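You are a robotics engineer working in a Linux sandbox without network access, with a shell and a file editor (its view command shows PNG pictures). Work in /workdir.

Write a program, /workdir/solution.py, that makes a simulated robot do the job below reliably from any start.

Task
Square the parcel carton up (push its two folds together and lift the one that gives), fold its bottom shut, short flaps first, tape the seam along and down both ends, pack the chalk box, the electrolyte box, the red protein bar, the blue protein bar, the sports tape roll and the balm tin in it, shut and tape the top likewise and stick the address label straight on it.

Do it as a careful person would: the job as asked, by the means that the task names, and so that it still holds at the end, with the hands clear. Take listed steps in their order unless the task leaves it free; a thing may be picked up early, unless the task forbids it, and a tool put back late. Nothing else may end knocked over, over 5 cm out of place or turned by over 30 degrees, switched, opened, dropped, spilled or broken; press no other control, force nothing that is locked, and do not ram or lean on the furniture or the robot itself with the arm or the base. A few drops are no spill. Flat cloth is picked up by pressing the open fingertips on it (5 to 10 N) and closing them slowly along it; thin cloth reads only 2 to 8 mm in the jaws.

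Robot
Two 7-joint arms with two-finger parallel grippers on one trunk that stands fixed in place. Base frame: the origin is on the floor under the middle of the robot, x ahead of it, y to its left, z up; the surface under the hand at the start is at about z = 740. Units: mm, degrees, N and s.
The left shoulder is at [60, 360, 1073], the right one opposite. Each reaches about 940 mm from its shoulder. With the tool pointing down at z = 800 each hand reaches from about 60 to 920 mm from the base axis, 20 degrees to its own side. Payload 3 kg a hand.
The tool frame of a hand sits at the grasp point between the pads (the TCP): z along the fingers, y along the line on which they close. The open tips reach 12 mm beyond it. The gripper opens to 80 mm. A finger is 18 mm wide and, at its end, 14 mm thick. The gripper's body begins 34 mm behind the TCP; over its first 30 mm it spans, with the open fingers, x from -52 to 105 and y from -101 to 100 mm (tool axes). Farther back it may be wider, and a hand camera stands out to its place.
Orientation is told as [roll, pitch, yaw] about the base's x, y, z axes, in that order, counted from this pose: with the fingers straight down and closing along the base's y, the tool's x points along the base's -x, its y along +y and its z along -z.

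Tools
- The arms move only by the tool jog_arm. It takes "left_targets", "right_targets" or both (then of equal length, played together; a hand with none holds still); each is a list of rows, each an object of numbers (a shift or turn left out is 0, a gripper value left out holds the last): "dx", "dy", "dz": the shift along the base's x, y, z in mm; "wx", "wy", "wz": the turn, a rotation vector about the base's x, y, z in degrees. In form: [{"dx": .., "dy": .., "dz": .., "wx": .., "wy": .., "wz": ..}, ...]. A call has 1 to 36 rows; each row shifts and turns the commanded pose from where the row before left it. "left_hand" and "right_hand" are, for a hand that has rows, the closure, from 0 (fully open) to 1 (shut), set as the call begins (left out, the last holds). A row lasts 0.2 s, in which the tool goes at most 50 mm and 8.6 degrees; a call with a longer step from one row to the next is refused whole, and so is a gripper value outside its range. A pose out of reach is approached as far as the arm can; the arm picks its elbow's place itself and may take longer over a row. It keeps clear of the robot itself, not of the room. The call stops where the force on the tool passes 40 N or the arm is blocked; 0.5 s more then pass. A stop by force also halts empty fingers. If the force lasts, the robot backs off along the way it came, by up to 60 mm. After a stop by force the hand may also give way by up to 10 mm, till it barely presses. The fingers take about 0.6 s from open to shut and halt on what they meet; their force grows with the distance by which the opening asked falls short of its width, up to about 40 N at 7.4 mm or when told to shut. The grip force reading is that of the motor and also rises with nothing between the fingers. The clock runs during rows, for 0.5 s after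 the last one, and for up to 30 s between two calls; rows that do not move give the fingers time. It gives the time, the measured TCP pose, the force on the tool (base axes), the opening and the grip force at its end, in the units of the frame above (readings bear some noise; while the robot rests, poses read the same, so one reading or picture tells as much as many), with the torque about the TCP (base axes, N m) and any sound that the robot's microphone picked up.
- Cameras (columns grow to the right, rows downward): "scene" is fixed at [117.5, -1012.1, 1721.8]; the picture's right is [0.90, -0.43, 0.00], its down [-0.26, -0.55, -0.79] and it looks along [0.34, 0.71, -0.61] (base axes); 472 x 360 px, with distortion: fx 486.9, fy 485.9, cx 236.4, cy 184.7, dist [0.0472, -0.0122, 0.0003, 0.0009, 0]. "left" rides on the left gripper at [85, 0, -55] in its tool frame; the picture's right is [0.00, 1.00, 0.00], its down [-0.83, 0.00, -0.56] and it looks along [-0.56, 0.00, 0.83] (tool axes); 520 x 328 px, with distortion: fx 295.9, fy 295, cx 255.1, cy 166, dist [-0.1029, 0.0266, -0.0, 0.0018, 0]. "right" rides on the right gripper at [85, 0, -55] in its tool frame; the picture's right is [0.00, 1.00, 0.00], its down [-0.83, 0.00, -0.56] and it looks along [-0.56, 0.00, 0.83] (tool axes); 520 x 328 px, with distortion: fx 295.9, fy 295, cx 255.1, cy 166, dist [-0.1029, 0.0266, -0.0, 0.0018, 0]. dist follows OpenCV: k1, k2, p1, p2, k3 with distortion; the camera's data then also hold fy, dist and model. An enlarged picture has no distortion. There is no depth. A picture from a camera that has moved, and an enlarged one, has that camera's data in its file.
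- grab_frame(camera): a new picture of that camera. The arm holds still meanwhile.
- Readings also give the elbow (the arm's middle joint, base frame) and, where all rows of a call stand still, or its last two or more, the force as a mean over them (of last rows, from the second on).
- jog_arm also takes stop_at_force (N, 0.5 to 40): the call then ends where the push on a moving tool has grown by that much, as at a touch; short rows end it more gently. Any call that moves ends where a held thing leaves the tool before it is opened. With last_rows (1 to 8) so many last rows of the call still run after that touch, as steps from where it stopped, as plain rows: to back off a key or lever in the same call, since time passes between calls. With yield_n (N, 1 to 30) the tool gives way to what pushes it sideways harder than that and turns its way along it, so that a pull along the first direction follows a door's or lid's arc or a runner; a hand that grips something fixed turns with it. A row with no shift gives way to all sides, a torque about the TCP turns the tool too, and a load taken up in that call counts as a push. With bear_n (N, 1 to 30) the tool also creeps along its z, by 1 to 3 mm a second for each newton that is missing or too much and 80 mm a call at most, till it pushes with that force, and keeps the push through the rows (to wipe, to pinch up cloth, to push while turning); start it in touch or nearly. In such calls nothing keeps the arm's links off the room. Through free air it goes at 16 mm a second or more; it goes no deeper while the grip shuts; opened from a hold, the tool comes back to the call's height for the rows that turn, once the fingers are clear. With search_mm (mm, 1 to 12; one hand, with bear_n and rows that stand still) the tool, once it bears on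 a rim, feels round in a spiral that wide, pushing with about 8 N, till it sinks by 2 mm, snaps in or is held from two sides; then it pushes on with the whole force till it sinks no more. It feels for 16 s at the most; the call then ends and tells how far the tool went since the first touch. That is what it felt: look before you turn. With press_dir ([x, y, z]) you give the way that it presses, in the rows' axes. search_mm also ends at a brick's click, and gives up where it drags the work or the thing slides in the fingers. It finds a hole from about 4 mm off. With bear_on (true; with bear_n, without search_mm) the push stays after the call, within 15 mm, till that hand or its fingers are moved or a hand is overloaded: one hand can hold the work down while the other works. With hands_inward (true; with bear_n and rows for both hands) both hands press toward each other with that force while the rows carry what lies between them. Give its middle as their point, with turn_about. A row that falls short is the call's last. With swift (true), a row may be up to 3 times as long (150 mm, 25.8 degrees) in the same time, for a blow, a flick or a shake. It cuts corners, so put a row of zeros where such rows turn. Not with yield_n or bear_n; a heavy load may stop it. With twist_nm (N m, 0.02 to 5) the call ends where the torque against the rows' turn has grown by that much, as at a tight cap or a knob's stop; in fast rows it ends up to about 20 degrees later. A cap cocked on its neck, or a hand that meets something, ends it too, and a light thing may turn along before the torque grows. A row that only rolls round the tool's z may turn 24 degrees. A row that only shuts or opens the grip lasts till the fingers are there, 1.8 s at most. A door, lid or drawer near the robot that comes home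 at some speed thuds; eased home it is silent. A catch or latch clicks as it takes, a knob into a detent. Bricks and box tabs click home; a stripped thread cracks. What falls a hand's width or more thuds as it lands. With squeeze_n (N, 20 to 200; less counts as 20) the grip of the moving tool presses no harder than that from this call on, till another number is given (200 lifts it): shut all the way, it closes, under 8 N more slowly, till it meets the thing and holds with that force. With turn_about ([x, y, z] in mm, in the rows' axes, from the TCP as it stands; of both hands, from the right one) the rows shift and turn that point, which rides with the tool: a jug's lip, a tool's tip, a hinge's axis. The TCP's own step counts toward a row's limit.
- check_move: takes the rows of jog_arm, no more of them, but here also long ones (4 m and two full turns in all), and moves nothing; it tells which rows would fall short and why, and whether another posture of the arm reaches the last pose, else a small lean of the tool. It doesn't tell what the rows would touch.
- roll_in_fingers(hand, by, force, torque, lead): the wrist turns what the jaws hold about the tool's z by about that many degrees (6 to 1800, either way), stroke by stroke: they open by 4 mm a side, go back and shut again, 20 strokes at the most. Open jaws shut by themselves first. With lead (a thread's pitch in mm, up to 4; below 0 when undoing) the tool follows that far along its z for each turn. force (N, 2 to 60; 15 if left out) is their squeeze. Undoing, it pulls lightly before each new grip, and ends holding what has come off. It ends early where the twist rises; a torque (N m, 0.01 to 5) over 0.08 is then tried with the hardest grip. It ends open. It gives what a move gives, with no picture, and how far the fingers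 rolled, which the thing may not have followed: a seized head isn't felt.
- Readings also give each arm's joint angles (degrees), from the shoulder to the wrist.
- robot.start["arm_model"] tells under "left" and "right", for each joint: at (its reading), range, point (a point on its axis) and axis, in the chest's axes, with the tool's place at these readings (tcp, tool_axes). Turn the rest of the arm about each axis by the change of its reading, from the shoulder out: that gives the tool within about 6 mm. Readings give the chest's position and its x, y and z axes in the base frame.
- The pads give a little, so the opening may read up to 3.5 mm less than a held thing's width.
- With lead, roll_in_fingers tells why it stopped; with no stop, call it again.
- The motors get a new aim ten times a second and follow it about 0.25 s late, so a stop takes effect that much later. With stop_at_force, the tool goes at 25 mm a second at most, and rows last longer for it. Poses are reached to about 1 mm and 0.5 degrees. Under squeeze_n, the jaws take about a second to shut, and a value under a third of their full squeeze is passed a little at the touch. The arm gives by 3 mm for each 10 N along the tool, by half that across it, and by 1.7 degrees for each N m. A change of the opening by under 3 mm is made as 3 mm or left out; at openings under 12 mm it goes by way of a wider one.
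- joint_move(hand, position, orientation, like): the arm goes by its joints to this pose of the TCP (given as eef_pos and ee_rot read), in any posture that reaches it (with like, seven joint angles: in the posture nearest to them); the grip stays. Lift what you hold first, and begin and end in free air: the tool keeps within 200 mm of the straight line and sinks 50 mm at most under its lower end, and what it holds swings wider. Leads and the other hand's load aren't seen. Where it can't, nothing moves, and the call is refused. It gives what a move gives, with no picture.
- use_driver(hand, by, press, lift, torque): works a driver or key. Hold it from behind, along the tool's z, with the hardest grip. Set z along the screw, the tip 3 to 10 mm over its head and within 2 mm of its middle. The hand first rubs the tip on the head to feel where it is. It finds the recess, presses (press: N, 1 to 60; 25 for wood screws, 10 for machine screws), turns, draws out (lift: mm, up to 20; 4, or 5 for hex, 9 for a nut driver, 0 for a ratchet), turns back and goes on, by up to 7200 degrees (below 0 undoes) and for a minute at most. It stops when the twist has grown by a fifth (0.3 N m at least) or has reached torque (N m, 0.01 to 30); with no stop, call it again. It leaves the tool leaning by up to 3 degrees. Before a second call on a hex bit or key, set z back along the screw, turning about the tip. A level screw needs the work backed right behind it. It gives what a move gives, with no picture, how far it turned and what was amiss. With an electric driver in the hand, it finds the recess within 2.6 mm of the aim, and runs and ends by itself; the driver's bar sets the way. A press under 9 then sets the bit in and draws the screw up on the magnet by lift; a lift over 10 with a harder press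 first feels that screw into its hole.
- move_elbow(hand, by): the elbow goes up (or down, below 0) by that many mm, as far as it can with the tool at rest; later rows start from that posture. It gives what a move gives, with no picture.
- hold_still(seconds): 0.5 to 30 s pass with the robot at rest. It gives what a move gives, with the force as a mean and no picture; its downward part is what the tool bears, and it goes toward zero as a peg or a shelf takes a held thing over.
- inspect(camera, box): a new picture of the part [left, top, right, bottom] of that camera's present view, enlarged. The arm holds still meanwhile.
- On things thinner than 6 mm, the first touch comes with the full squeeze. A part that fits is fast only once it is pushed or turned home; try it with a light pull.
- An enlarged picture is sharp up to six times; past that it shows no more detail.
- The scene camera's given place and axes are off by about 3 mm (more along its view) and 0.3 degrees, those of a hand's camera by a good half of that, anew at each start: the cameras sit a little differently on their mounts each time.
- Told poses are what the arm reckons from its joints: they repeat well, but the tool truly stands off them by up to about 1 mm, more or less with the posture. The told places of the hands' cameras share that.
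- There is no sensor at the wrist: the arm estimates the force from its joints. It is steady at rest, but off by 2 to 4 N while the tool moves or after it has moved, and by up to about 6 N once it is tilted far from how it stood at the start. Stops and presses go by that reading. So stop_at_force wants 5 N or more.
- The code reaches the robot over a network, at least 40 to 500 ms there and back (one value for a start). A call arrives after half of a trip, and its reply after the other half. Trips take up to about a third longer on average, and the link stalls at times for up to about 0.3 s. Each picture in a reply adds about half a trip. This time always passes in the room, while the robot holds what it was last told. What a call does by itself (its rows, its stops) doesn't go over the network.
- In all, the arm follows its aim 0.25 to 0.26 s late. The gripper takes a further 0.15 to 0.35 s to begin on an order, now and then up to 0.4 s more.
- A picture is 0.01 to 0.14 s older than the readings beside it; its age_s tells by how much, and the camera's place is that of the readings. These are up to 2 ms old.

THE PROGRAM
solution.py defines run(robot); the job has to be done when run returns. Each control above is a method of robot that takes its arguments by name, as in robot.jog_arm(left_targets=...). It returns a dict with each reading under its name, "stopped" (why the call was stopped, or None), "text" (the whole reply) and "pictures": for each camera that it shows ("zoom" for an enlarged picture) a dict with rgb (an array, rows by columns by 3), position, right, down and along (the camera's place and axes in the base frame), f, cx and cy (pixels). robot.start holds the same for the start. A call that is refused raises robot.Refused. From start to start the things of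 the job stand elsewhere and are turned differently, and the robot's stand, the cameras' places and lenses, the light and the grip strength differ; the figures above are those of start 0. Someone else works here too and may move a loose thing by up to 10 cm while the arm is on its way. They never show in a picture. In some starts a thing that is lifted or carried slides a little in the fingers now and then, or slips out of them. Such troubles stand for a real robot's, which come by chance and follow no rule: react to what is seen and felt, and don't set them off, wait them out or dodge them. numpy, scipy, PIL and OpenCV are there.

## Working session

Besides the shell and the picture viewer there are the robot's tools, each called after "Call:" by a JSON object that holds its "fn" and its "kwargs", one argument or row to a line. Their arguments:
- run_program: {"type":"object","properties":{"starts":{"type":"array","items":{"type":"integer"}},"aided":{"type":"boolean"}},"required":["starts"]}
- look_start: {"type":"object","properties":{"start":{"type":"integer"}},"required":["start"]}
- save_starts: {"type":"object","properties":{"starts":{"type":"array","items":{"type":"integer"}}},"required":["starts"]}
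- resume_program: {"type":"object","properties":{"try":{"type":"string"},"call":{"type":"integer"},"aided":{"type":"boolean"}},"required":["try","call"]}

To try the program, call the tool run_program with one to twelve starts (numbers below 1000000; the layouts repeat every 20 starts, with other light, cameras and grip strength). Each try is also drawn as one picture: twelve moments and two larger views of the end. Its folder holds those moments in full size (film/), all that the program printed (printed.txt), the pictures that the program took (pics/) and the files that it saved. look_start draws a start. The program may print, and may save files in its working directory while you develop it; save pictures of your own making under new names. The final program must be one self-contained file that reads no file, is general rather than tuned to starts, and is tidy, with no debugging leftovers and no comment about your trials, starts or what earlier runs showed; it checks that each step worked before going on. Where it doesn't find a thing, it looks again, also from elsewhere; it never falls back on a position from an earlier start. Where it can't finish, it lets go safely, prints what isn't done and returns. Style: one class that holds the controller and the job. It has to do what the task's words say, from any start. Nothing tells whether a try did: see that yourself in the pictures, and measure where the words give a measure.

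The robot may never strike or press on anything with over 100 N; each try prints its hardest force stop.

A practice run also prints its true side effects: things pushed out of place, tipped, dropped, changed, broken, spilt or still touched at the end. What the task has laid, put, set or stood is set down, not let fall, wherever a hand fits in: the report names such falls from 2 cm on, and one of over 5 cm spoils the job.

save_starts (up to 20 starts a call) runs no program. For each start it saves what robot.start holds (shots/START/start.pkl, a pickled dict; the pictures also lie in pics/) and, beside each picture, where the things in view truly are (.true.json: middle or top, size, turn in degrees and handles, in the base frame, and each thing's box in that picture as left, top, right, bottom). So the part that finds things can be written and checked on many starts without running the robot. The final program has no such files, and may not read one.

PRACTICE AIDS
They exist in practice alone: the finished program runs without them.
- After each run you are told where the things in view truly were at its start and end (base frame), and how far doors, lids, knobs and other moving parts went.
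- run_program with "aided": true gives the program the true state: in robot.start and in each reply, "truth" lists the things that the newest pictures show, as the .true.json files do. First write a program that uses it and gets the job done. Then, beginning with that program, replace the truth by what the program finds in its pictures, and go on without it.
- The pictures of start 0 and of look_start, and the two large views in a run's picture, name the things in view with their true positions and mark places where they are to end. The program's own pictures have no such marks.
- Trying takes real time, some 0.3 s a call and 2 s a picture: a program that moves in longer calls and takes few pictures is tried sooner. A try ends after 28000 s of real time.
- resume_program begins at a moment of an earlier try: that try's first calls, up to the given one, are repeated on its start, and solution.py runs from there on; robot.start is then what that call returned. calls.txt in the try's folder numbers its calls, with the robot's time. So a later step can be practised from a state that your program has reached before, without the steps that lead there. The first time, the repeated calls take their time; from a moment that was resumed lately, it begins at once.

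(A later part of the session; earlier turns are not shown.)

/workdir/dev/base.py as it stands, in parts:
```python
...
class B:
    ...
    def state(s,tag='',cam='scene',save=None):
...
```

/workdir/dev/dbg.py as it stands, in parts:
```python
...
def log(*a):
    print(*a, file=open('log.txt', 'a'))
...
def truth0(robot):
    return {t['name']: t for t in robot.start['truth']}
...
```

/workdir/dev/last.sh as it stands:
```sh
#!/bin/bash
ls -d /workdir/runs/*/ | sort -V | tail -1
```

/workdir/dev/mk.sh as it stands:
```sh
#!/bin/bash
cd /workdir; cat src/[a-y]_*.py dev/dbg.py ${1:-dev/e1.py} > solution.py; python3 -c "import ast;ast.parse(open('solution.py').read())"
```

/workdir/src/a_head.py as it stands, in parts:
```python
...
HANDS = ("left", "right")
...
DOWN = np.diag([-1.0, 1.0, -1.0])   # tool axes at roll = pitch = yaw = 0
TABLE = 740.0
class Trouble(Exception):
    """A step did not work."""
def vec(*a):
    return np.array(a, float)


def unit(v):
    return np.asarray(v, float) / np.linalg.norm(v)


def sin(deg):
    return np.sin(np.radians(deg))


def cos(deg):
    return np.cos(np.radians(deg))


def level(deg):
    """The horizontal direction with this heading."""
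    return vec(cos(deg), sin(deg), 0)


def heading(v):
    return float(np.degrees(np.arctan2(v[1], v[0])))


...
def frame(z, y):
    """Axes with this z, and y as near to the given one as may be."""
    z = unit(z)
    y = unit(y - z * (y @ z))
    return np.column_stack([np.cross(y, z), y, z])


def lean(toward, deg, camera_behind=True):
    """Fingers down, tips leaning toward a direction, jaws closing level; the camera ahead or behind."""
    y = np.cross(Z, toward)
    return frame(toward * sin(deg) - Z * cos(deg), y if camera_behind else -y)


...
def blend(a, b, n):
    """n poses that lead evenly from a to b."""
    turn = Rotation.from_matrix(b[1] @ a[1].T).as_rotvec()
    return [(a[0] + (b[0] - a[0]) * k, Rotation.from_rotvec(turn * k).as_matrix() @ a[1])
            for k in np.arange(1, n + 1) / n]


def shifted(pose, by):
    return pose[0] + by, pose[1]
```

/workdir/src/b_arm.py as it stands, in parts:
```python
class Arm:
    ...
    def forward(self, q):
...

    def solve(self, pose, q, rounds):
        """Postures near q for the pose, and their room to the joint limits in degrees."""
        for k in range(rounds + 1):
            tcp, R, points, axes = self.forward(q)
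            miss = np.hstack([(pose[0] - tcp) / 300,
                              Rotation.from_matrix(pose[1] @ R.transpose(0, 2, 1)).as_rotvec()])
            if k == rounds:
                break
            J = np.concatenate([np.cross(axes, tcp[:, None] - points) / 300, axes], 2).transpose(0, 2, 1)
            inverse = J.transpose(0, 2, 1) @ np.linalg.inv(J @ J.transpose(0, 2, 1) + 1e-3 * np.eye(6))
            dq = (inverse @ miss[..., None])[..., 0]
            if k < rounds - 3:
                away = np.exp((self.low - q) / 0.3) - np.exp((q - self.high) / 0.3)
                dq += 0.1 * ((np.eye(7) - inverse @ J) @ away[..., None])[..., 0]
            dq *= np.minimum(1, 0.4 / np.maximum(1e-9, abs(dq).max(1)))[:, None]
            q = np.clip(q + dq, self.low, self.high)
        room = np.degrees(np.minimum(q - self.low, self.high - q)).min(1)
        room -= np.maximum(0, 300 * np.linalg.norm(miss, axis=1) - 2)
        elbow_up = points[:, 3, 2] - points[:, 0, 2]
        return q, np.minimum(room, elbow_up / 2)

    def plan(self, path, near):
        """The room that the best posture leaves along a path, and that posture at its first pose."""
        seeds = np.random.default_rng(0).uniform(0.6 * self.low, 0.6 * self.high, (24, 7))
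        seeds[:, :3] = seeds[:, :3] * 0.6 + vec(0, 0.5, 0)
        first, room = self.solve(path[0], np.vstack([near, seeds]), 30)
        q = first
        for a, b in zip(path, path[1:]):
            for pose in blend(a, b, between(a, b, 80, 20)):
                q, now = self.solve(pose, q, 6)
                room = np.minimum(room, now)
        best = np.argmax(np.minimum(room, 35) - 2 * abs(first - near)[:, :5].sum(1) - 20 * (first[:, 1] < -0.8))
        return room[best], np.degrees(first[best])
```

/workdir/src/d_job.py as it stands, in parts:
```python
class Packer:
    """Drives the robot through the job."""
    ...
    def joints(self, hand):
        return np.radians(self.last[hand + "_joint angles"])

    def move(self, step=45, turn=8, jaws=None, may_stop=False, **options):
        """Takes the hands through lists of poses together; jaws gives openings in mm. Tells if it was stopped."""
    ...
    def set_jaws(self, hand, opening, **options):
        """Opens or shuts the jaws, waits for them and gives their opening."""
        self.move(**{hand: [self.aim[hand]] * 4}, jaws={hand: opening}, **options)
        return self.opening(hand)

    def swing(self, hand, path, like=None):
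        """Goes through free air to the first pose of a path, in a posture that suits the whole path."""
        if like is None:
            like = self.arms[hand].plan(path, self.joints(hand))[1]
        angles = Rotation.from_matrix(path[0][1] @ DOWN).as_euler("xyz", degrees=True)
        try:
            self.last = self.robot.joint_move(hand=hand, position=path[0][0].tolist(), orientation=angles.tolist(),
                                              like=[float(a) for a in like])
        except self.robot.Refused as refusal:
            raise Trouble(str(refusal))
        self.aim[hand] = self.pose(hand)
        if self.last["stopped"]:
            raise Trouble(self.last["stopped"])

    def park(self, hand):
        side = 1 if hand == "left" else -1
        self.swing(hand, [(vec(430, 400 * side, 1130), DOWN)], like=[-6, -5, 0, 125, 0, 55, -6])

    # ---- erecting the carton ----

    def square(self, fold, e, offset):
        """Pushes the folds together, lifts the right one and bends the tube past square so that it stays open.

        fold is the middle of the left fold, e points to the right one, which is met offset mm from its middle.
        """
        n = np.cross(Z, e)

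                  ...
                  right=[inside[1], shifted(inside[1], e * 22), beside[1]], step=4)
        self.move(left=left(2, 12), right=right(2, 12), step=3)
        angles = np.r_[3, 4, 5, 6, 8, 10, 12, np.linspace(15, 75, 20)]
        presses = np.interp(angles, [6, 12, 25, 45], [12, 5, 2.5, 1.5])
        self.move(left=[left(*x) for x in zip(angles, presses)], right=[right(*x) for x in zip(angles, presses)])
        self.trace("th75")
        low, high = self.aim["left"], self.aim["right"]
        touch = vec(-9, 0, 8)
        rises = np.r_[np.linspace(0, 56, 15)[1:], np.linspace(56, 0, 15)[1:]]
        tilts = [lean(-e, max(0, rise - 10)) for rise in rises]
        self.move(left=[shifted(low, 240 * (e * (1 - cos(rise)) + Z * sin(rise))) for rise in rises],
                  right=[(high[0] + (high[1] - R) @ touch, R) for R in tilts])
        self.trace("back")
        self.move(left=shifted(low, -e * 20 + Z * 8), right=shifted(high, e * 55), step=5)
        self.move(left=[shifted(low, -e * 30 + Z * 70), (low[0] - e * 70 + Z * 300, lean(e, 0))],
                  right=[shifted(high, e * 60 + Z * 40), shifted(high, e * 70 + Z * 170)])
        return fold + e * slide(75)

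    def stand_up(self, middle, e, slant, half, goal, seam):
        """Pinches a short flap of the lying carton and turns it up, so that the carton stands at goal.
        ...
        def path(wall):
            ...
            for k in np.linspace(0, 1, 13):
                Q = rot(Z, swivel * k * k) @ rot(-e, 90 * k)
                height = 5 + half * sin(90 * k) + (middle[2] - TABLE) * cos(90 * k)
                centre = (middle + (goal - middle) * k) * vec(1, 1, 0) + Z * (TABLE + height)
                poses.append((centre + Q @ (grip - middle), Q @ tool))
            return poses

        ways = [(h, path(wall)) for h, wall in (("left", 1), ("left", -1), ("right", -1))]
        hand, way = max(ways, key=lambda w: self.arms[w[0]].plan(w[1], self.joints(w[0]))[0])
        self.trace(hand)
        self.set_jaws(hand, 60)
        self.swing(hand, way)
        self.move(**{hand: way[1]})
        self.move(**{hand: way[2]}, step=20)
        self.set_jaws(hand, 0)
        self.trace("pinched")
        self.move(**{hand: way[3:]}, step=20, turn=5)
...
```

Call:
{"fn": "resume_program", "kwargs": {
  "try": "045_start6",
  "call": 6,
  "aided": true
}}

```text
start 6: the program ran to its end; ended at 80 s after 11 calls; force stops 0; side effects: none; picture: runs/047_start6/film.png
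truly, at the start (base frame, mm): parcel carton middle [438.0, 65.0, 742.0], turned -90.0 degrees; chalk box middle [661.0, 186.0, 757.0], turned 110.0 degrees; parcel carton inside top [393.0, 65.0, 828.0], turned -90.0 degrees; electrolyte box middle [588.0, 417.0, 753.0], turned 66.0 degrees; red protein bar middle [304.0, 367.0, 749.0], turned 71.0 degrees; blue protein bar middle [439.0, 227.0, 749.0], turned 19.0 degrees; sports tape roll middle [598.0, 275.0, 752.0], turned 23.0 degrees; balm tin middle [440.0, 392.0, 751.0], turned -114.0 degrees; address label middle [513.0, -465.0, 815.0], turned -90.0 degrees; parcel carton left wall middle [438.0, 100.0, 749.0], turned to 2.0 degrees (shut 90.0, open 0.0); parcel carton back wall middle [438.0, -105.0, 752.0], turned to 178.0 degrees (shut 90.0, open 0.0); parcel carton left bottom flap middle [348.0, 100.0, 749.0], turned to 0.0 degrees (shut 90.0, open 0.0); parcel carton back bottom flap middle [344.0, -105.0, 752.0], turned to 0.0 degrees (shut 90.0, open 0.0); parcel carton left top flap middle [528.0, 100.0, 749.0], turned to 0.0 degrees (shut 90.0, open 0.0); parcel carton right wall middle [438.0, -140.0, 745.0], turned to 2.0 degrees (shut 90.0, open 0.0); parcel carton right bottom flap middle [348.0, -140.0, 745.0], turned to -0.0 degrees (shut 90.0, open 0.0)
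truly, at the end (base frame, mm): parcel carton middle [440.0, -81.0, 742.0], turned -90.0 degrees; chalk box middle [661.0, 186.0, 757.0], turned 110.0 degrees; electrolyte box middle [588.0, 417.0, 753.0], turned 66.0 degrees; red protein bar middle [304.0, 367.0, 749.0], turned 71.0 degrees; address label middle [513.0, -465.0, 815.0], turned -90.0 degrees; parcel carton left wall middle [440.0, 34.0, 829.0], turned to 85.7 degrees (shut 90.0, open 0.0); parcel carton left bottom flap middle [350.0, 35.0, 829.0], turned to 0.0 degrees (shut 90.0, open 0.0); parcel carton right wall middle [440.0, -209.0, 828.0], turned to 85.7 degrees (shut 90.0, open 0.0); parcel carton left top flap middle [530.0, 34.0, 829.0], turned to 0.0 degrees (shut 90.0, open 0.0); parcel carton right bottom flap middle [350.0, -209.0, 828.0], turned to -0.0 degrees (shut 90.0, open 0.0); red tape gun middle [437.0, -309.0, 769.0], turned 2.0 degrees; parcel carton right top flap middle [530.0, -209.0, 828.0], turned to -0.0 degrees (shut 90.0, open 0.0); parcel carton front bottom flap middle [346.0, -81.0, 742.0], turned to 0.0 degrees (shut 90.0, open 0.0); parcel carton front top flap middle [534.0, -81.0, 742.0], turned to 0.1 degrees (shut 90.0, open 0.0); parcel carton back bottom flap middle [346.0, -93.0, 915.0], turned to 0.1 degrees (shut 90.0, open 0.0); parcel carton back top flap middle [534.0, -94.0, 915.0], turned to 0.1 degrees (shut 90.0, open 0.0)
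truly, parts that move: parcel carton left wall turns from 90 (shut) to 0 (open) degrees: 2 at the start, 2 to 134.2 on the way, 85.7 at the end; parcel carton back wall turns from 90 (shut) to 0 (open) degrees: 178 at the start, 45.8 to 178 on the way, 94.3 at the end; parcel carton left bottom flap turns from 90 (shut) to 0 (open) degrees: 0 at the start, 0 to 0 on the way, 0 at the end; parcel carton back bottom flap turns from 90 (shut) to 0 (open) degrees: 0 at the start, 0 to 0.1 on the way, 0.1 at the end; parcel carton left top flap turns from 90 (shut) to 0 (open) degrees: 0 at the start, 0 to 0 on the way, 0 at the end; parcel carton right wall turns from 90 (shut) to 0 (open) degrees: 2 at the start, 2 to 134.2 on the way, 85.7 at the end; parcel carton right bottom flap turns from 90 (shut) to 0 (open) degrees: -0 at the start, -0 to -0 on the way, -0 at the end; parcel carton right top flap turns from 90 (shut) to 0 (open) degrees: -0 at the start, -0 to -0 on the way, -0 at the end
```

```bash
cd /workdir && cat $(dev/last.sh)/log.txt
```

```text
start t17 [438, -72, 747] -91.0 2 kw=100 lw=80 rw=80 L [-2,1,-2] o64 m24 R [1,-2,0] o7 m13
t56 t21 [437, -116, 846] -92.0 61 kw=46 lw=134 rw=134 L [-2,1,-1] o64 m34 R [0,-4,1] o7 m12
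held t47 [437, -116, 846] -92.0 61 kw=46 lw=134 rw=134 L [-2,1,-1] o64 m34 R [0,-4,0] o7 m12
back t50 [440, -81, 742] -90.0 0 kw=94 lw=86 rw=86 L [-2,-1,0] o64 m25 R [0,-1,0] o7 m12
off t54 [440, -81, 742] -90.0 0 kw=94 lw=86 rw=86 L [-1,-1,0] o64 m25 R [0,0,1] o7 m10
later t80 [440, -81, 742] -90.0 0 kw=94 lw=86 rw=86 L [-1,0,0] o64 m25 R [0,0,1] o7 m10
```

```bash
cd /workdir
python3 - <<'EOF'
p='src/b_arm.py'; s=open(p).read()
s=s.replace('''    def solve(self, pose, q, rounds):
        """Postures near q for the pose, and their room to the joint limits in degrees."""''','''    def outline(self, q):
        """Points about 55 mm under the arm's skin, from the base to the hand."""
        tcp, R, points, axes = self.forward(q)
        back, across = R[:, :, 2], R[:, :, 1]
        knots = [points[:, 0] - 300 * Z, points[:, 0], points[:, 3], points[:, 4] + 40 * axes[:, 5], tcp - 240 * back,
                 tcp - 70 * back, tcp - 70 * back + 55 * across, tcp - 70 * back - 55 * across]
        return np.stack([a + (b - a) * k for a, b in zip(knots, knots[1:]) for k in (0.25, 0.5, 0.75, 1)], 1)

    def solve(self, pose, q, rounds, other):
        """Postures near q for the pose, and the room they leave to the joint limits and to both arms."""''')
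s=s.replace('''        elbow_up = points[:, 3, 2] - points[:, 0, 2]
        return q, np.minimum(room, elbow_up / 2)

    def plan(self, path, near):''','''        own = self.outline(q)
        apart = np.linalg.norm(own[:, 8:, None] - other, axis=3).min((1, 2))
        folded = np.linalg.norm(own[:, 11:, None] - own[:, None, :4], axis=3).min((1, 2))
        elbow_up = points[:, 3, 2] - points[:, 0, 2]
        return q, np.min([room, (apart - 120) / 2, (folded - 120) / 2, elbow_up / 2], axis=0)

    def plan(self, path, near, other):''')
s=s.replace("np.vstack([near, seeds]), 30)","np.vstack([near, seeds]), 30, other)").replace("self.solve(pose, q, 6)","self.solve(pose, q, 6, other)")
open(p,'w').write(s)
p='src/d_job.py'; s=open(p).read()
a=s.index("    def swing("); b=s.index("    # ---- erecting")
s=s[:a]+'''    def wait(self, seconds):
        for part in np.diff(np.linspace(0, seconds, int(np.ceil(seconds / 30)) + 1)):
            self.last = self.robot.hold_still(seconds=float(part))

    def plan(self, hand, path):
        other = HANDS[hand == "left"]
        return self.arms[hand].plan(path, self.joints(hand), self.arms[other].outline(self.joints(other)[None])[0])

    def swing(self, hand, path, like=None):
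        """Goes through free air to the first pose of a path, in a posture that suits the whole path."""
        if like is None:
            like = self.plan(hand, path)[1]
        for share in (0, 0.5, 0.5):
            if share:
                self.move(**{hand: blend(self.aim[hand], path[0], 2)[0]}, may_stop=True)
            try:
                self.last = self.robot.joint_move(
                    hand=hand, position=path[0][0].tolist(), like=[float(a) for a in like],
                    orientation=Rotation.from_matrix(path[0][1] @ DOWN).as_euler("xyz", degrees=True).tolist())
            except self.robot.Refused:
                self.trace("refused")
                continue
            self.aim[hand] = self.pose(hand)
            if self.last["stopped"]:
                raise Trouble(self.last["stopped"])
            break
        self.move(**{hand: path[0]})

    def park(self, hand):
        side = 1 if hand == "left" else -1
        self.swing(hand, [(vec(430, 500 * side, 1130), DOWN)], like=[-20, -5, 0, 125, 0, 55, -20])

'''+s[b:]
s=s.replace("self.arms[w[0]].plan(w[1], self.joints(w[0]))[0]","self.plan(w[0], w[1])[0]")
a=s.index("        rises = np.r_["); b=s.index('        self.trace("back")')
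s=s[:a]+'''        for rises, seconds in (np.linspace(0, 55, 15), 27), (np.linspace(55, 0, 15), 0):
            tilts = [lean(-e, max(0, rise - 10)) for rise in rises]
            self.move(left=[shifted(low, 240 * (e * (1 - cos(rise)) + Z * sin(rise))) for rise in rises],
                      right=[(high[0] + (high[1] - R) @ touch, R) for R in tilts])
            self.wait(seconds)
'''+s[b:]
s+='''    # ---- folding ----

    @staticmethod
    def on_flap(hinge, inward, angle, radius, tool, gap=0):
        """The pose in which the fingertips touch a flap, folded by this angle, at a radius from its hinge."""
        outer = Z * sin(angle) - inward * cos(angle)
        spot = hinge + radius * (Z * cos(angle) + inward * sin(angle)) + (2 + gap) * outer
        corner = vec(9, 14, 12) * np.clip(-tool.T @ outer / 0.15, -1, 1)
        return spot - tool @ vec(corner[0], corner[1], 12), tool

    def fold_short(self, centre, s, top, seconds):
        """Bends both short flaps in at once, well past level, and holds them there till they keep their set."""
        far = np.cross(s, Z)
        inward = dict(left=-s, right=s)

        def pose(hand, angle, gap=0):
            z = inward[hand] * sin(42) - Z * cos(42)
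            hinge = centre - inward[hand] * 121.5 + far * 22 + Z * (top - 6)
            radius = np.interp(angle, [0, 70, 135], [70, 58, 42])
            return self.on_flap(hinge, inward[hand], angle, radius, frame(z, np.cross(z, -far)), gap)

        angles = np.linspace(0, 125, 22)
        for h in HANDS:
            self.set_jaws(h, 0)
            self.swing(h, [shifted(pose(h, 0, 70), Z * 100)] + [pose(h, a) for a in angles[::7]])
        self.move(**{h: [pose(h, 0, 70), pose(h, 0, 20)] for h in HANDS})
        self.move(**{h: [pose(h, a) for a in angles] for h in HANDS}, step=15)
        self.trace("short")
        self.wait(seconds)
        self.move(**{h: shifted(self.aim[h], Z * 170 - inward[h] * 80) for h in HANDS}, step=25)
        self.trace("shortoff")

    def fold_long(self, centre, s, top, seconds):
        """Presses both long flaps down at once and holds them there till they keep their set."""
        far = np.cross(s, Z)
        inward = dict(left=-far, right=far)

        def pose(hand, angle, gap=0):
            hinge = centre - inward[hand] * 87 + Z * (top - 2)
            radius = np.interp(angle, [0, 90], [68, 50])
            return self.on_flap(hinge, inward[hand], angle, radius, lean(inward[hand], 27), gap)

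        angles = np.linspace(0, 92, 20)
        for h in HANDS:
            self.set_jaws(h, 80)
            self.swing(h, [shifted(pose(h, 0, 50), Z * 110)] + [pose(h, a) for a in angles[::6]])
        self.move(**{h: [pose(h, 0, 50), pose(h, 0, 15)] for h in HANDS})
        for part in angles[:4], angles[4:10], angles[10:16], angles[16:]:
            self.move(**{h: [pose(h, a) for a in part] for h in HANDS}, step=15)
            self.trace("long")
        self.wait(seconds)
        self.move(**{h: shifted(self.aim[h], Z * 170 - inward[h] * 80) for h in HANDS}, step=25)
        self.trace("longoff")

'''
open(p,'w').write(s)
s=open('dev/dbg.py').read()
s+='''
def true_pose(b, s):
    """centre and seam direction of the standing carton from the truth"""
    T = dict(b.state()); 
    for cam in HANDS:
        if sum('pivot' in t and 'flap' in n for n, t in T.items()) < 2: T.update(b.state(cam))
    cs = []; ss = []
    for n, t in T.items():
        if 'flap' in n and 'pivot' in t:
            ax = unit(vec(*t['axis'][:2], 0)); long = n.split()[2] in ('front', 'back'); nr = np.cross(ax, Z)
            cs.append([vec(*t['pivot'][:2], TABLE) + k * nr * (87 if long else 121.5) for k in (1, -1)])
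            if long: ss.append(ax * np.sign(ax @ s))
    ref = T['parcel carton inside']['top'] if 'parcel carton inside' in T else np.mean([c[0] + c[1] for c in cs], 0) / 2
    c = np.mean([min(c, key=lambda p: np.linalg.norm((p - ref)[:2])) for c in cs], 0)
    s = unit(np.mean(ss, 0)) if ss else s
    log('   pose', c.round(), round(heading(s), 1), len(cs))
    return c, s
'''
open('dev/dbg.py','w').write(s)
EOF
cat > dev/e1.py <<'EOF'
def run(robot):
    b=Packer(robot); c=truth0(robot)['parcel carton']; e=level(c['yaw']); n=np.cross(Z,e); f=vec(*c['centre'][:2],TABLE)+85*e
    try:
        A=b.square(f-205*e,e,-30)+e*12; b.trace('squared')
        b.park('left'); b.park('right')
        th=86; mid=A+120*e+85*(e*cos(th)+Z*sin(th))+Z*2
        b.stand_up(mid,e,th,136,vec(np.clip(f[0],450,590),np.clip(f[1]+10,-100,20),TABLE),127)
        c,s=true_pose(b,level(127))
        b.fold_short(c,s,189,25)
        b.park('left'); b.park('right')
        c,s=true_pose(b,s)
        b.fold_long(c,s,189,60)
        b.park('left'); b.park('right')
        c,s=true_pose(b,s)
    except Trouble as t: log('TROUBLE',t); b.trace('x')
EOF
dev/mk.sh
```

```text
(no output)
```

Call:
{"fn": "run_program", "kwargs": {
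  "starts": [2,6],
  "aided": true
}}

```text
start 2: the program ran to its end; ended at 87 s after 31 calls; force stops 0; side effects: none; picture: runs/048_start2/film.png
truly, at the start (base frame, mm): parcel carton middle [638.0, 65.0, 742.0], turned -90.0 degrees; chalk box middle [781.0, 230.0, 757.0], turned -137.0 degrees; parcel carton inside top [593.0, 65.0, 828.0], turned -90.0 degrees; electrolyte box middle [664.0, 394.0, 753.0], turned -116.0 degrees; red protein bar middle [500.0, 233.0, 749.0], turned -135.0 degrees; blue protein bar middle [462.0, 345.0, 749.0], turned 85.0 degrees; sports tape roll middle [777.0, 352.0, 752.0], turned -139.0 degrees; balm tin middle [608.0, 276.0, 751.0], turned 174.0 degrees; address label middle [713.0, -465.0, 815.0], turned -90.0 degrees; red tape gun middle [637.0, -306.0, 769.0], turned 2.0 degrees; parcel carton back wall middle [638.0, -105.0, 752.0], turned to 178.0 degrees (shut 90.0, open 0.0); parcel carton back top flap middle [732.0, -105.0, 752.0], turned to 0.0 degrees (shut 90.0, open 0.0); parcel carton back bottom flap middle [544.0, -105.0, 752.0], turned to 0.0 degrees (shut 90.0, open 0.0); label feeder middle [739.0, -465.0, 777.0], turned -90.0 degrees; parcel carton front top flap middle [732.0, 65.0, 742.0], turned to 0.0 degrees (shut 90.0, open 0.0); parcel carton front bottom flap middle [544.0, 65.0, 742.0], turned to 0.0 degrees (shut 90.0, open 0.0)
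truly, at the end (base frame, mm): parcel carton middle [526.0, -51.0, 876.0], turned -56.0 degrees; chalk box middle [781.0, 230.0, 757.0], turned -137.0 degrees; electrolyte box middle [664.0, 394.0, 753.0], turned -116.0 degrees; red protein bar middle [500.0, 233.0, 749.0], turned -135.0 degrees; blue protein bar middle [462.0, 345.0, 749.0], turned 85.0 degrees; sports tape roll middle [777.0, 352.0, 752.0], turned -139.0 degrees; balm tin middle [608.0, 276.0, 751.0], turned 174.0 degrees; address label middle [713.0, -465.0, 815.0], turned -90.0 degrees; parcel carton right bottom flap middle [666.0, -105.0, 966.0], turned to 0.3 degrees (shut 90.0, open 0.0); parcel carton front bottom flap middle [527.0, -50.0, 970.0], turned to 1.3 degrees (shut 90.0, open 0.0); parcel carton back bottom flap middle [672.0, 43.0, 970.0], turned to 0.0 degrees (shut 90.0, open 0.0); parcel carton right wall middle [666.0, -105.0, 876.0], turned to 88.9 degrees (shut 90.0, open 0.0); parcel carton back wall middle [672.0, 43.0, 876.0], turned to 91.1 degrees (shut 90.0, open 0.0); parcel carton left bottom flap middle [531.0, 97.0, 966.0], turned to 0.0 degrees (shut 90.0, open 0.0); parcel carton right top flap middle [666.0, -105.0, 787.0], turned to -0.0 degrees (shut 90.0, open 0.0); parcel carton left wall middle [531.0, 97.0, 876.0], turned to 88.9 degrees (shut 90.0, open 0.0)
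truly, parts that move: parcel carton back wall turns from 90 (shut) to 0 (open) degrees: 178 at the start, 47.9 to 178 on the way, 91.1 at the end; parcel carton back top flap turns from 90 (shut) to 0 (open) degrees: 0 at the start, 0 to 0 on the way, 0 at the end; parcel carton back bottom flap turns from 90 (shut) to 0 (open) degrees: 0 at the start, 0 to 0 on the way, 0 at the end; parcel carton front top flap turns from 90 (shut) to 0 (open) degrees: 0 at the start, 0 to 1.3 on the way, 1.3 at the end; parcel carton front bottom flap turns from 90 (shut) to 0 (open) degrees: 0 at the start, 0 to 2.4 on the way, 1.3 at the end; parcel carton left wall turns from 90 (shut) to 0 (open) degrees: 2 at the start, 2 to 132.1 on the way, 88.9 at the end; parcel carton left bottom flap turns from 90 (shut) to 0 (open) degrees: 0 at the start, 0 to 0 on the way, 0 at the end; parcel carton left top flap turns from 90 (shut) to 0 (open) degrees: 0 at the start, 0 to 0 on the way, 0 at the end

start 6: the program crashed; ended at 155 s after 54 calls; force stops 0; side effects: none; picture: runs/048_start6/film.png
truly, at the start (base frame, mm): parcel carton middle [438.0, 65.0, 742.0], turned -90.0 degrees; chalk box middle [661.0, 186.0, 757.0], turned 110.0 degrees; parcel carton inside top [393.0, 65.0, 828.0], turned -90.0 degrees; electrolyte box middle [588.0, 417.0, 753.0], turned 66.0 degrees; red protein bar middle [304.0, 367.0, 749.0], turned 71.0 degrees; blue protein bar middle [439.0, 227.0, 749.0], turned 19.0 degrees; sports tape roll middle [598.0, 275.0, 752.0], turned 23.0 degrees; balm tin middle [440.0, 392.0, 751.0], turned -114.0 degrees; address label middle [513.0, -465.0, 815.0], turned -90.0 degrees; parcel carton left wall middle [438.0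, 100.0, 749.0], turned to 2.0 degrees (shut 90.0, open 0.0); parcel carton back wall middle [438.0, -105.0, 752.0], turned to 178.0 degrees (shut 90.0, open 0.0); parcel carton left bottom flap middle [348.0, 100.0, 749.0], turned to 0.0 degrees (shut 90.0, open 0.0); parcel carton back bottom flap middle [344.0, -105.0, 752.0], turned to 0.0 degrees (shut 90.0, open 0.0); parcel carton left top flap middle [528.0, 100.0, 749.0], turned to 0.0 degrees (shut 90.0, open 0.0); parcel carton right wall middle [438.0, -140.0, 745.0], turned to 2.0 degrees (shut 90.0, open 0.0); parcel carton right bottom flap middle [348.0, -140.0, 745.0], turned to -0.0 degrees (shut 90.0, open 0.0)
truly, at the end (base frame, mm): parcel carton middle [383.0, -60.0, 876.0], turned -51.0 degrees; chalk box middle [661.0, 186.0, 757.0], turned 110.0 degrees; electrolyte box middle [588.0, 417.0, 753.0], turned 66.0 degrees; red protein bar middle [304.0, 367.0, 749.0], turned 71.0 degrees; blue protein bar middle [439.0, 227.0, 749.0], turned 19.0 degrees; sports tape roll middle [598.0, 275.0, 752.0], turned 23.0 degrees; balm tin middle [440.0, 392.0, 751.0], turned -114.0 degrees; address label middle [513.0, -465.0, 815.0], turned -90.0 degrees; label feeder middle [539.0, -465.0, 777.0], turned -90.0 degrees; red tape gun middle [437.0, -309.0, 769.0], turned 2.0 degrees; whisk ball middle [448.0, -728.0, 757.0], turned -90.0 degrees; green shaker cup middle [563.0, -778.0, 817.0], turned -90.0 degrees
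truly, parts that move: parcel carton left wall turns from 90 (shut) to 0 (open) degrees: 2 at the start, 2 to 132.7 on the way, 88.5 at the end; parcel carton back wall turns from 90 (shut) to 0 (open) degrees: 178 at the start, 47.3 to 178 on the way, 91.5 at the end; parcel carton left bottom flap turns from 90 (shut) to 0 (open) degrees: 0 at the start, -1.5 to 120.7 on the way, 72.9 at the end; parcel carton back bottom flap turns from 90 (shut) to 0 (open) degrees: 0 at the start, -1.2 to 0.1 on the way, -1.2 at the end; parcel carton left top flap turns from 90 (shut) to 0 (open) degrees: 0 at the start, 0 to 0 on the way, 0 at the end; parcel carton right wall turns from 90 (shut) to 0 (open) degrees: 2 at the start, 2 to 132.7 on the way, 88.5 at the end; parcel carton right bottom flap turns from 90 (shut) to 0 (open) degrees: -0 at the start, -0 to 120 on the way, 72.4 at the end; parcel carton right top flap turns from 90 (shut) to 0 (open) degrees: -0 at the start, -0 to -0 on the way, -0 at the end
es/numpy/_core/fromnumeric.py:3860: RuntimeWarning: Mean of empty slice.
  return _methods._mean(a, axis=axis, dtype=dtype,
  ret = ret.dtype.type(ret / rcount)
  r = _umath_linalg.det(a, signature=signature)
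Traceback (most recent call last):
  File "solution.py", line 440, in run
    b.fold_long(c,s,189,60)
    ~~~~~~~~~~~^^^^^^^^^^^^
  File "solution.py", line 373, in fold_long
    self.swing(h, [shifted(pose(h, 0, 50), Z * 110)] + [pose(h, a) for a in angles[::6]])
    ~~~~~~~~~~^^^^^^^^^^^^^^^^^^^^^^^^^^^^^^^^^^^^^^^^^^^^^^^^^^^^^^^^^^^^^^^^^^^^^^^^^^^
  File "solution.py", line 223, in swing
    like = self.plan(hand, path)[1]
           ~~~~~~~~~^^^^^^^^^^^^
  File "solution.py", line 218, in plan
    return self.arms[hand].plan(path, self.joints(hand), self.arms[other].outline(self.joints(other)[None])[0])
           ~~~~~~~~~~~~~~~~~~~~^^^^^^^^^^^^^^^^^^^^^^^^^^^^^^^^^^^^^^^^^^^^^^^^^^^^^^^^^^^^^^^^^^^^^^^^^^^^^^^^
  File "solution.py", line 138, in plan
    first, room = self.solve(path[0], np.vstack([near, seeds]), 30, other)
                  ~~~~~~~~~~^^^^^^^^^^^^^^^^^^^^^^^^^^^^^^^^^^^^^^^^^^^^^^
  File "solution.py", line 115, in solve
    Rotation.from_matrix(pose[1] @ R.transpose(0, 2, 1)).as_rotvec()])
    ~~~~~~~~~~~~~~~~~~~~^^^^^^^^^^^^^^^^^^^^^^^^^^^^^^^^
  File "scipy/spatial/transform/_rotation.pyx", line 1159, in scipy.spatial.transform._rotation.Rotation.from_matrix
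numpy.linalg.LinAlgError: SVD did not converge
```

```bash
cd /workdir; for D in $(ls -d runs/*/ | sort -V | tail -2); do echo $D; cat $D/log.txt; done
```

```text
runs/048_start2/
th75 t16 [637, -72, 748] -90.0 2 kw=100 lw=80 L [-2,1,-1] o64 m49 R [0,-1,-1] o7 m49
back t51 [639, -68, 748] -90.0 3 kw=102 lw=78 L [-1,5,0] o64 m49 R [1,-4,10] o8 m50
squared t57 [639, -68, 742] -90.0 0 kw=112 lw=68 rw=68 L [1,0,0] o64 m69 R [0,0,-1] o7 m57
left t64 [639, -68, 742] -90.0 0  L [-1,-1,0] o64 m35 R [0,1,1] o7 m35
pinched t76 [645, -81, 744] -91.0 2 fbf=2 kw=94 rbf=-2 L [2,-1,3] o4 m48 R [-1,1,0] o7 m35
turned t82 [524, -53, 877] -56.0 88 fbf=1 kw=91 rw=89 L [-1,0,0] o4 m39 R [0,0,0] o7 m35
TROUBLE left hand out of reach, approached as far as the arm can: row 4 (row 4: the arm is stretched; short by 22.0 mm and 0.0 degrees)
x t87 [526, -51, 876] -56.0 90 fbf=1 kw=91 lw=89 rw=89 L [-1,0,0] o40 m19 R [1,0,0] o7 m35
runs/048_start6/
th75 t16 [438, -72, 747] -91.0 2 kw=100 lw=80 rw=80 L [-2,1,-1] o64 m24 R [1,-3,0] o7 m13
back t52 [437, -79, 742] -89.0 0 kw=95 lw=85 rw=85 L [-1,0,1] o64 m24 R [2,-2,0] o7 m13
squared t57 [437, -79, 742] -89.0 0 kw=95 lw=85 rw=85 L [-1,-1,-1] o64 m29 R [1,-2,-1] o7 m23
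right t66 [437, -79, 742] -89.0 0 rw=85 L [-1,0,-1] o64 m35 R [2,0,0] o7 m35
pinched t79 [436, -80, 742] -89.0 0 kw=94 lw=86 L [-1,0,-1] o64 m35 R [1,1,0] o3 m32
turned t85 [382, -52, 880] -51.0 90 kw=96 lbf=-2 lw=84 L [-1,1,-1] o64 m35 R [-1,-1,1] o3 m52
stands t95 [382, -53, 876] -50.0 90  L [-1,1,-2] o64 m35 R [2,-2,1] o40 m35
   pose [454.  -5. 740.] 127.0 2
short t115 [385, -61, 876] -51.0 90 kbf=-1 kw=91 lbf=120 lw=89 rbf=119 rw=89 L [5,-9,7] o0 m20 R [-2,5,5] o0 m55
shortoff t144 [383, -60, 876] -51.0 90 fbf=-1 kbf=-1 kw=92 lbf=73 lw=88 rbf=72 rw=88 L [0,0,-1] o0 m6 R [2,0,1] o0 m69
   pose nan 127.0 0
```

```bash
cd /workdir && ls && ls src dev
```

```text
dev
pics
runs
shots
solution.py
src
start0
dev:
base.py
col.py
dbg.py
e1.py
k1.py
k2.py
kin.py
last.sh
lay.py
mk.sh
mont.py
ortho.py

src:
a_head.py
b_arm.py
d_job.py
```

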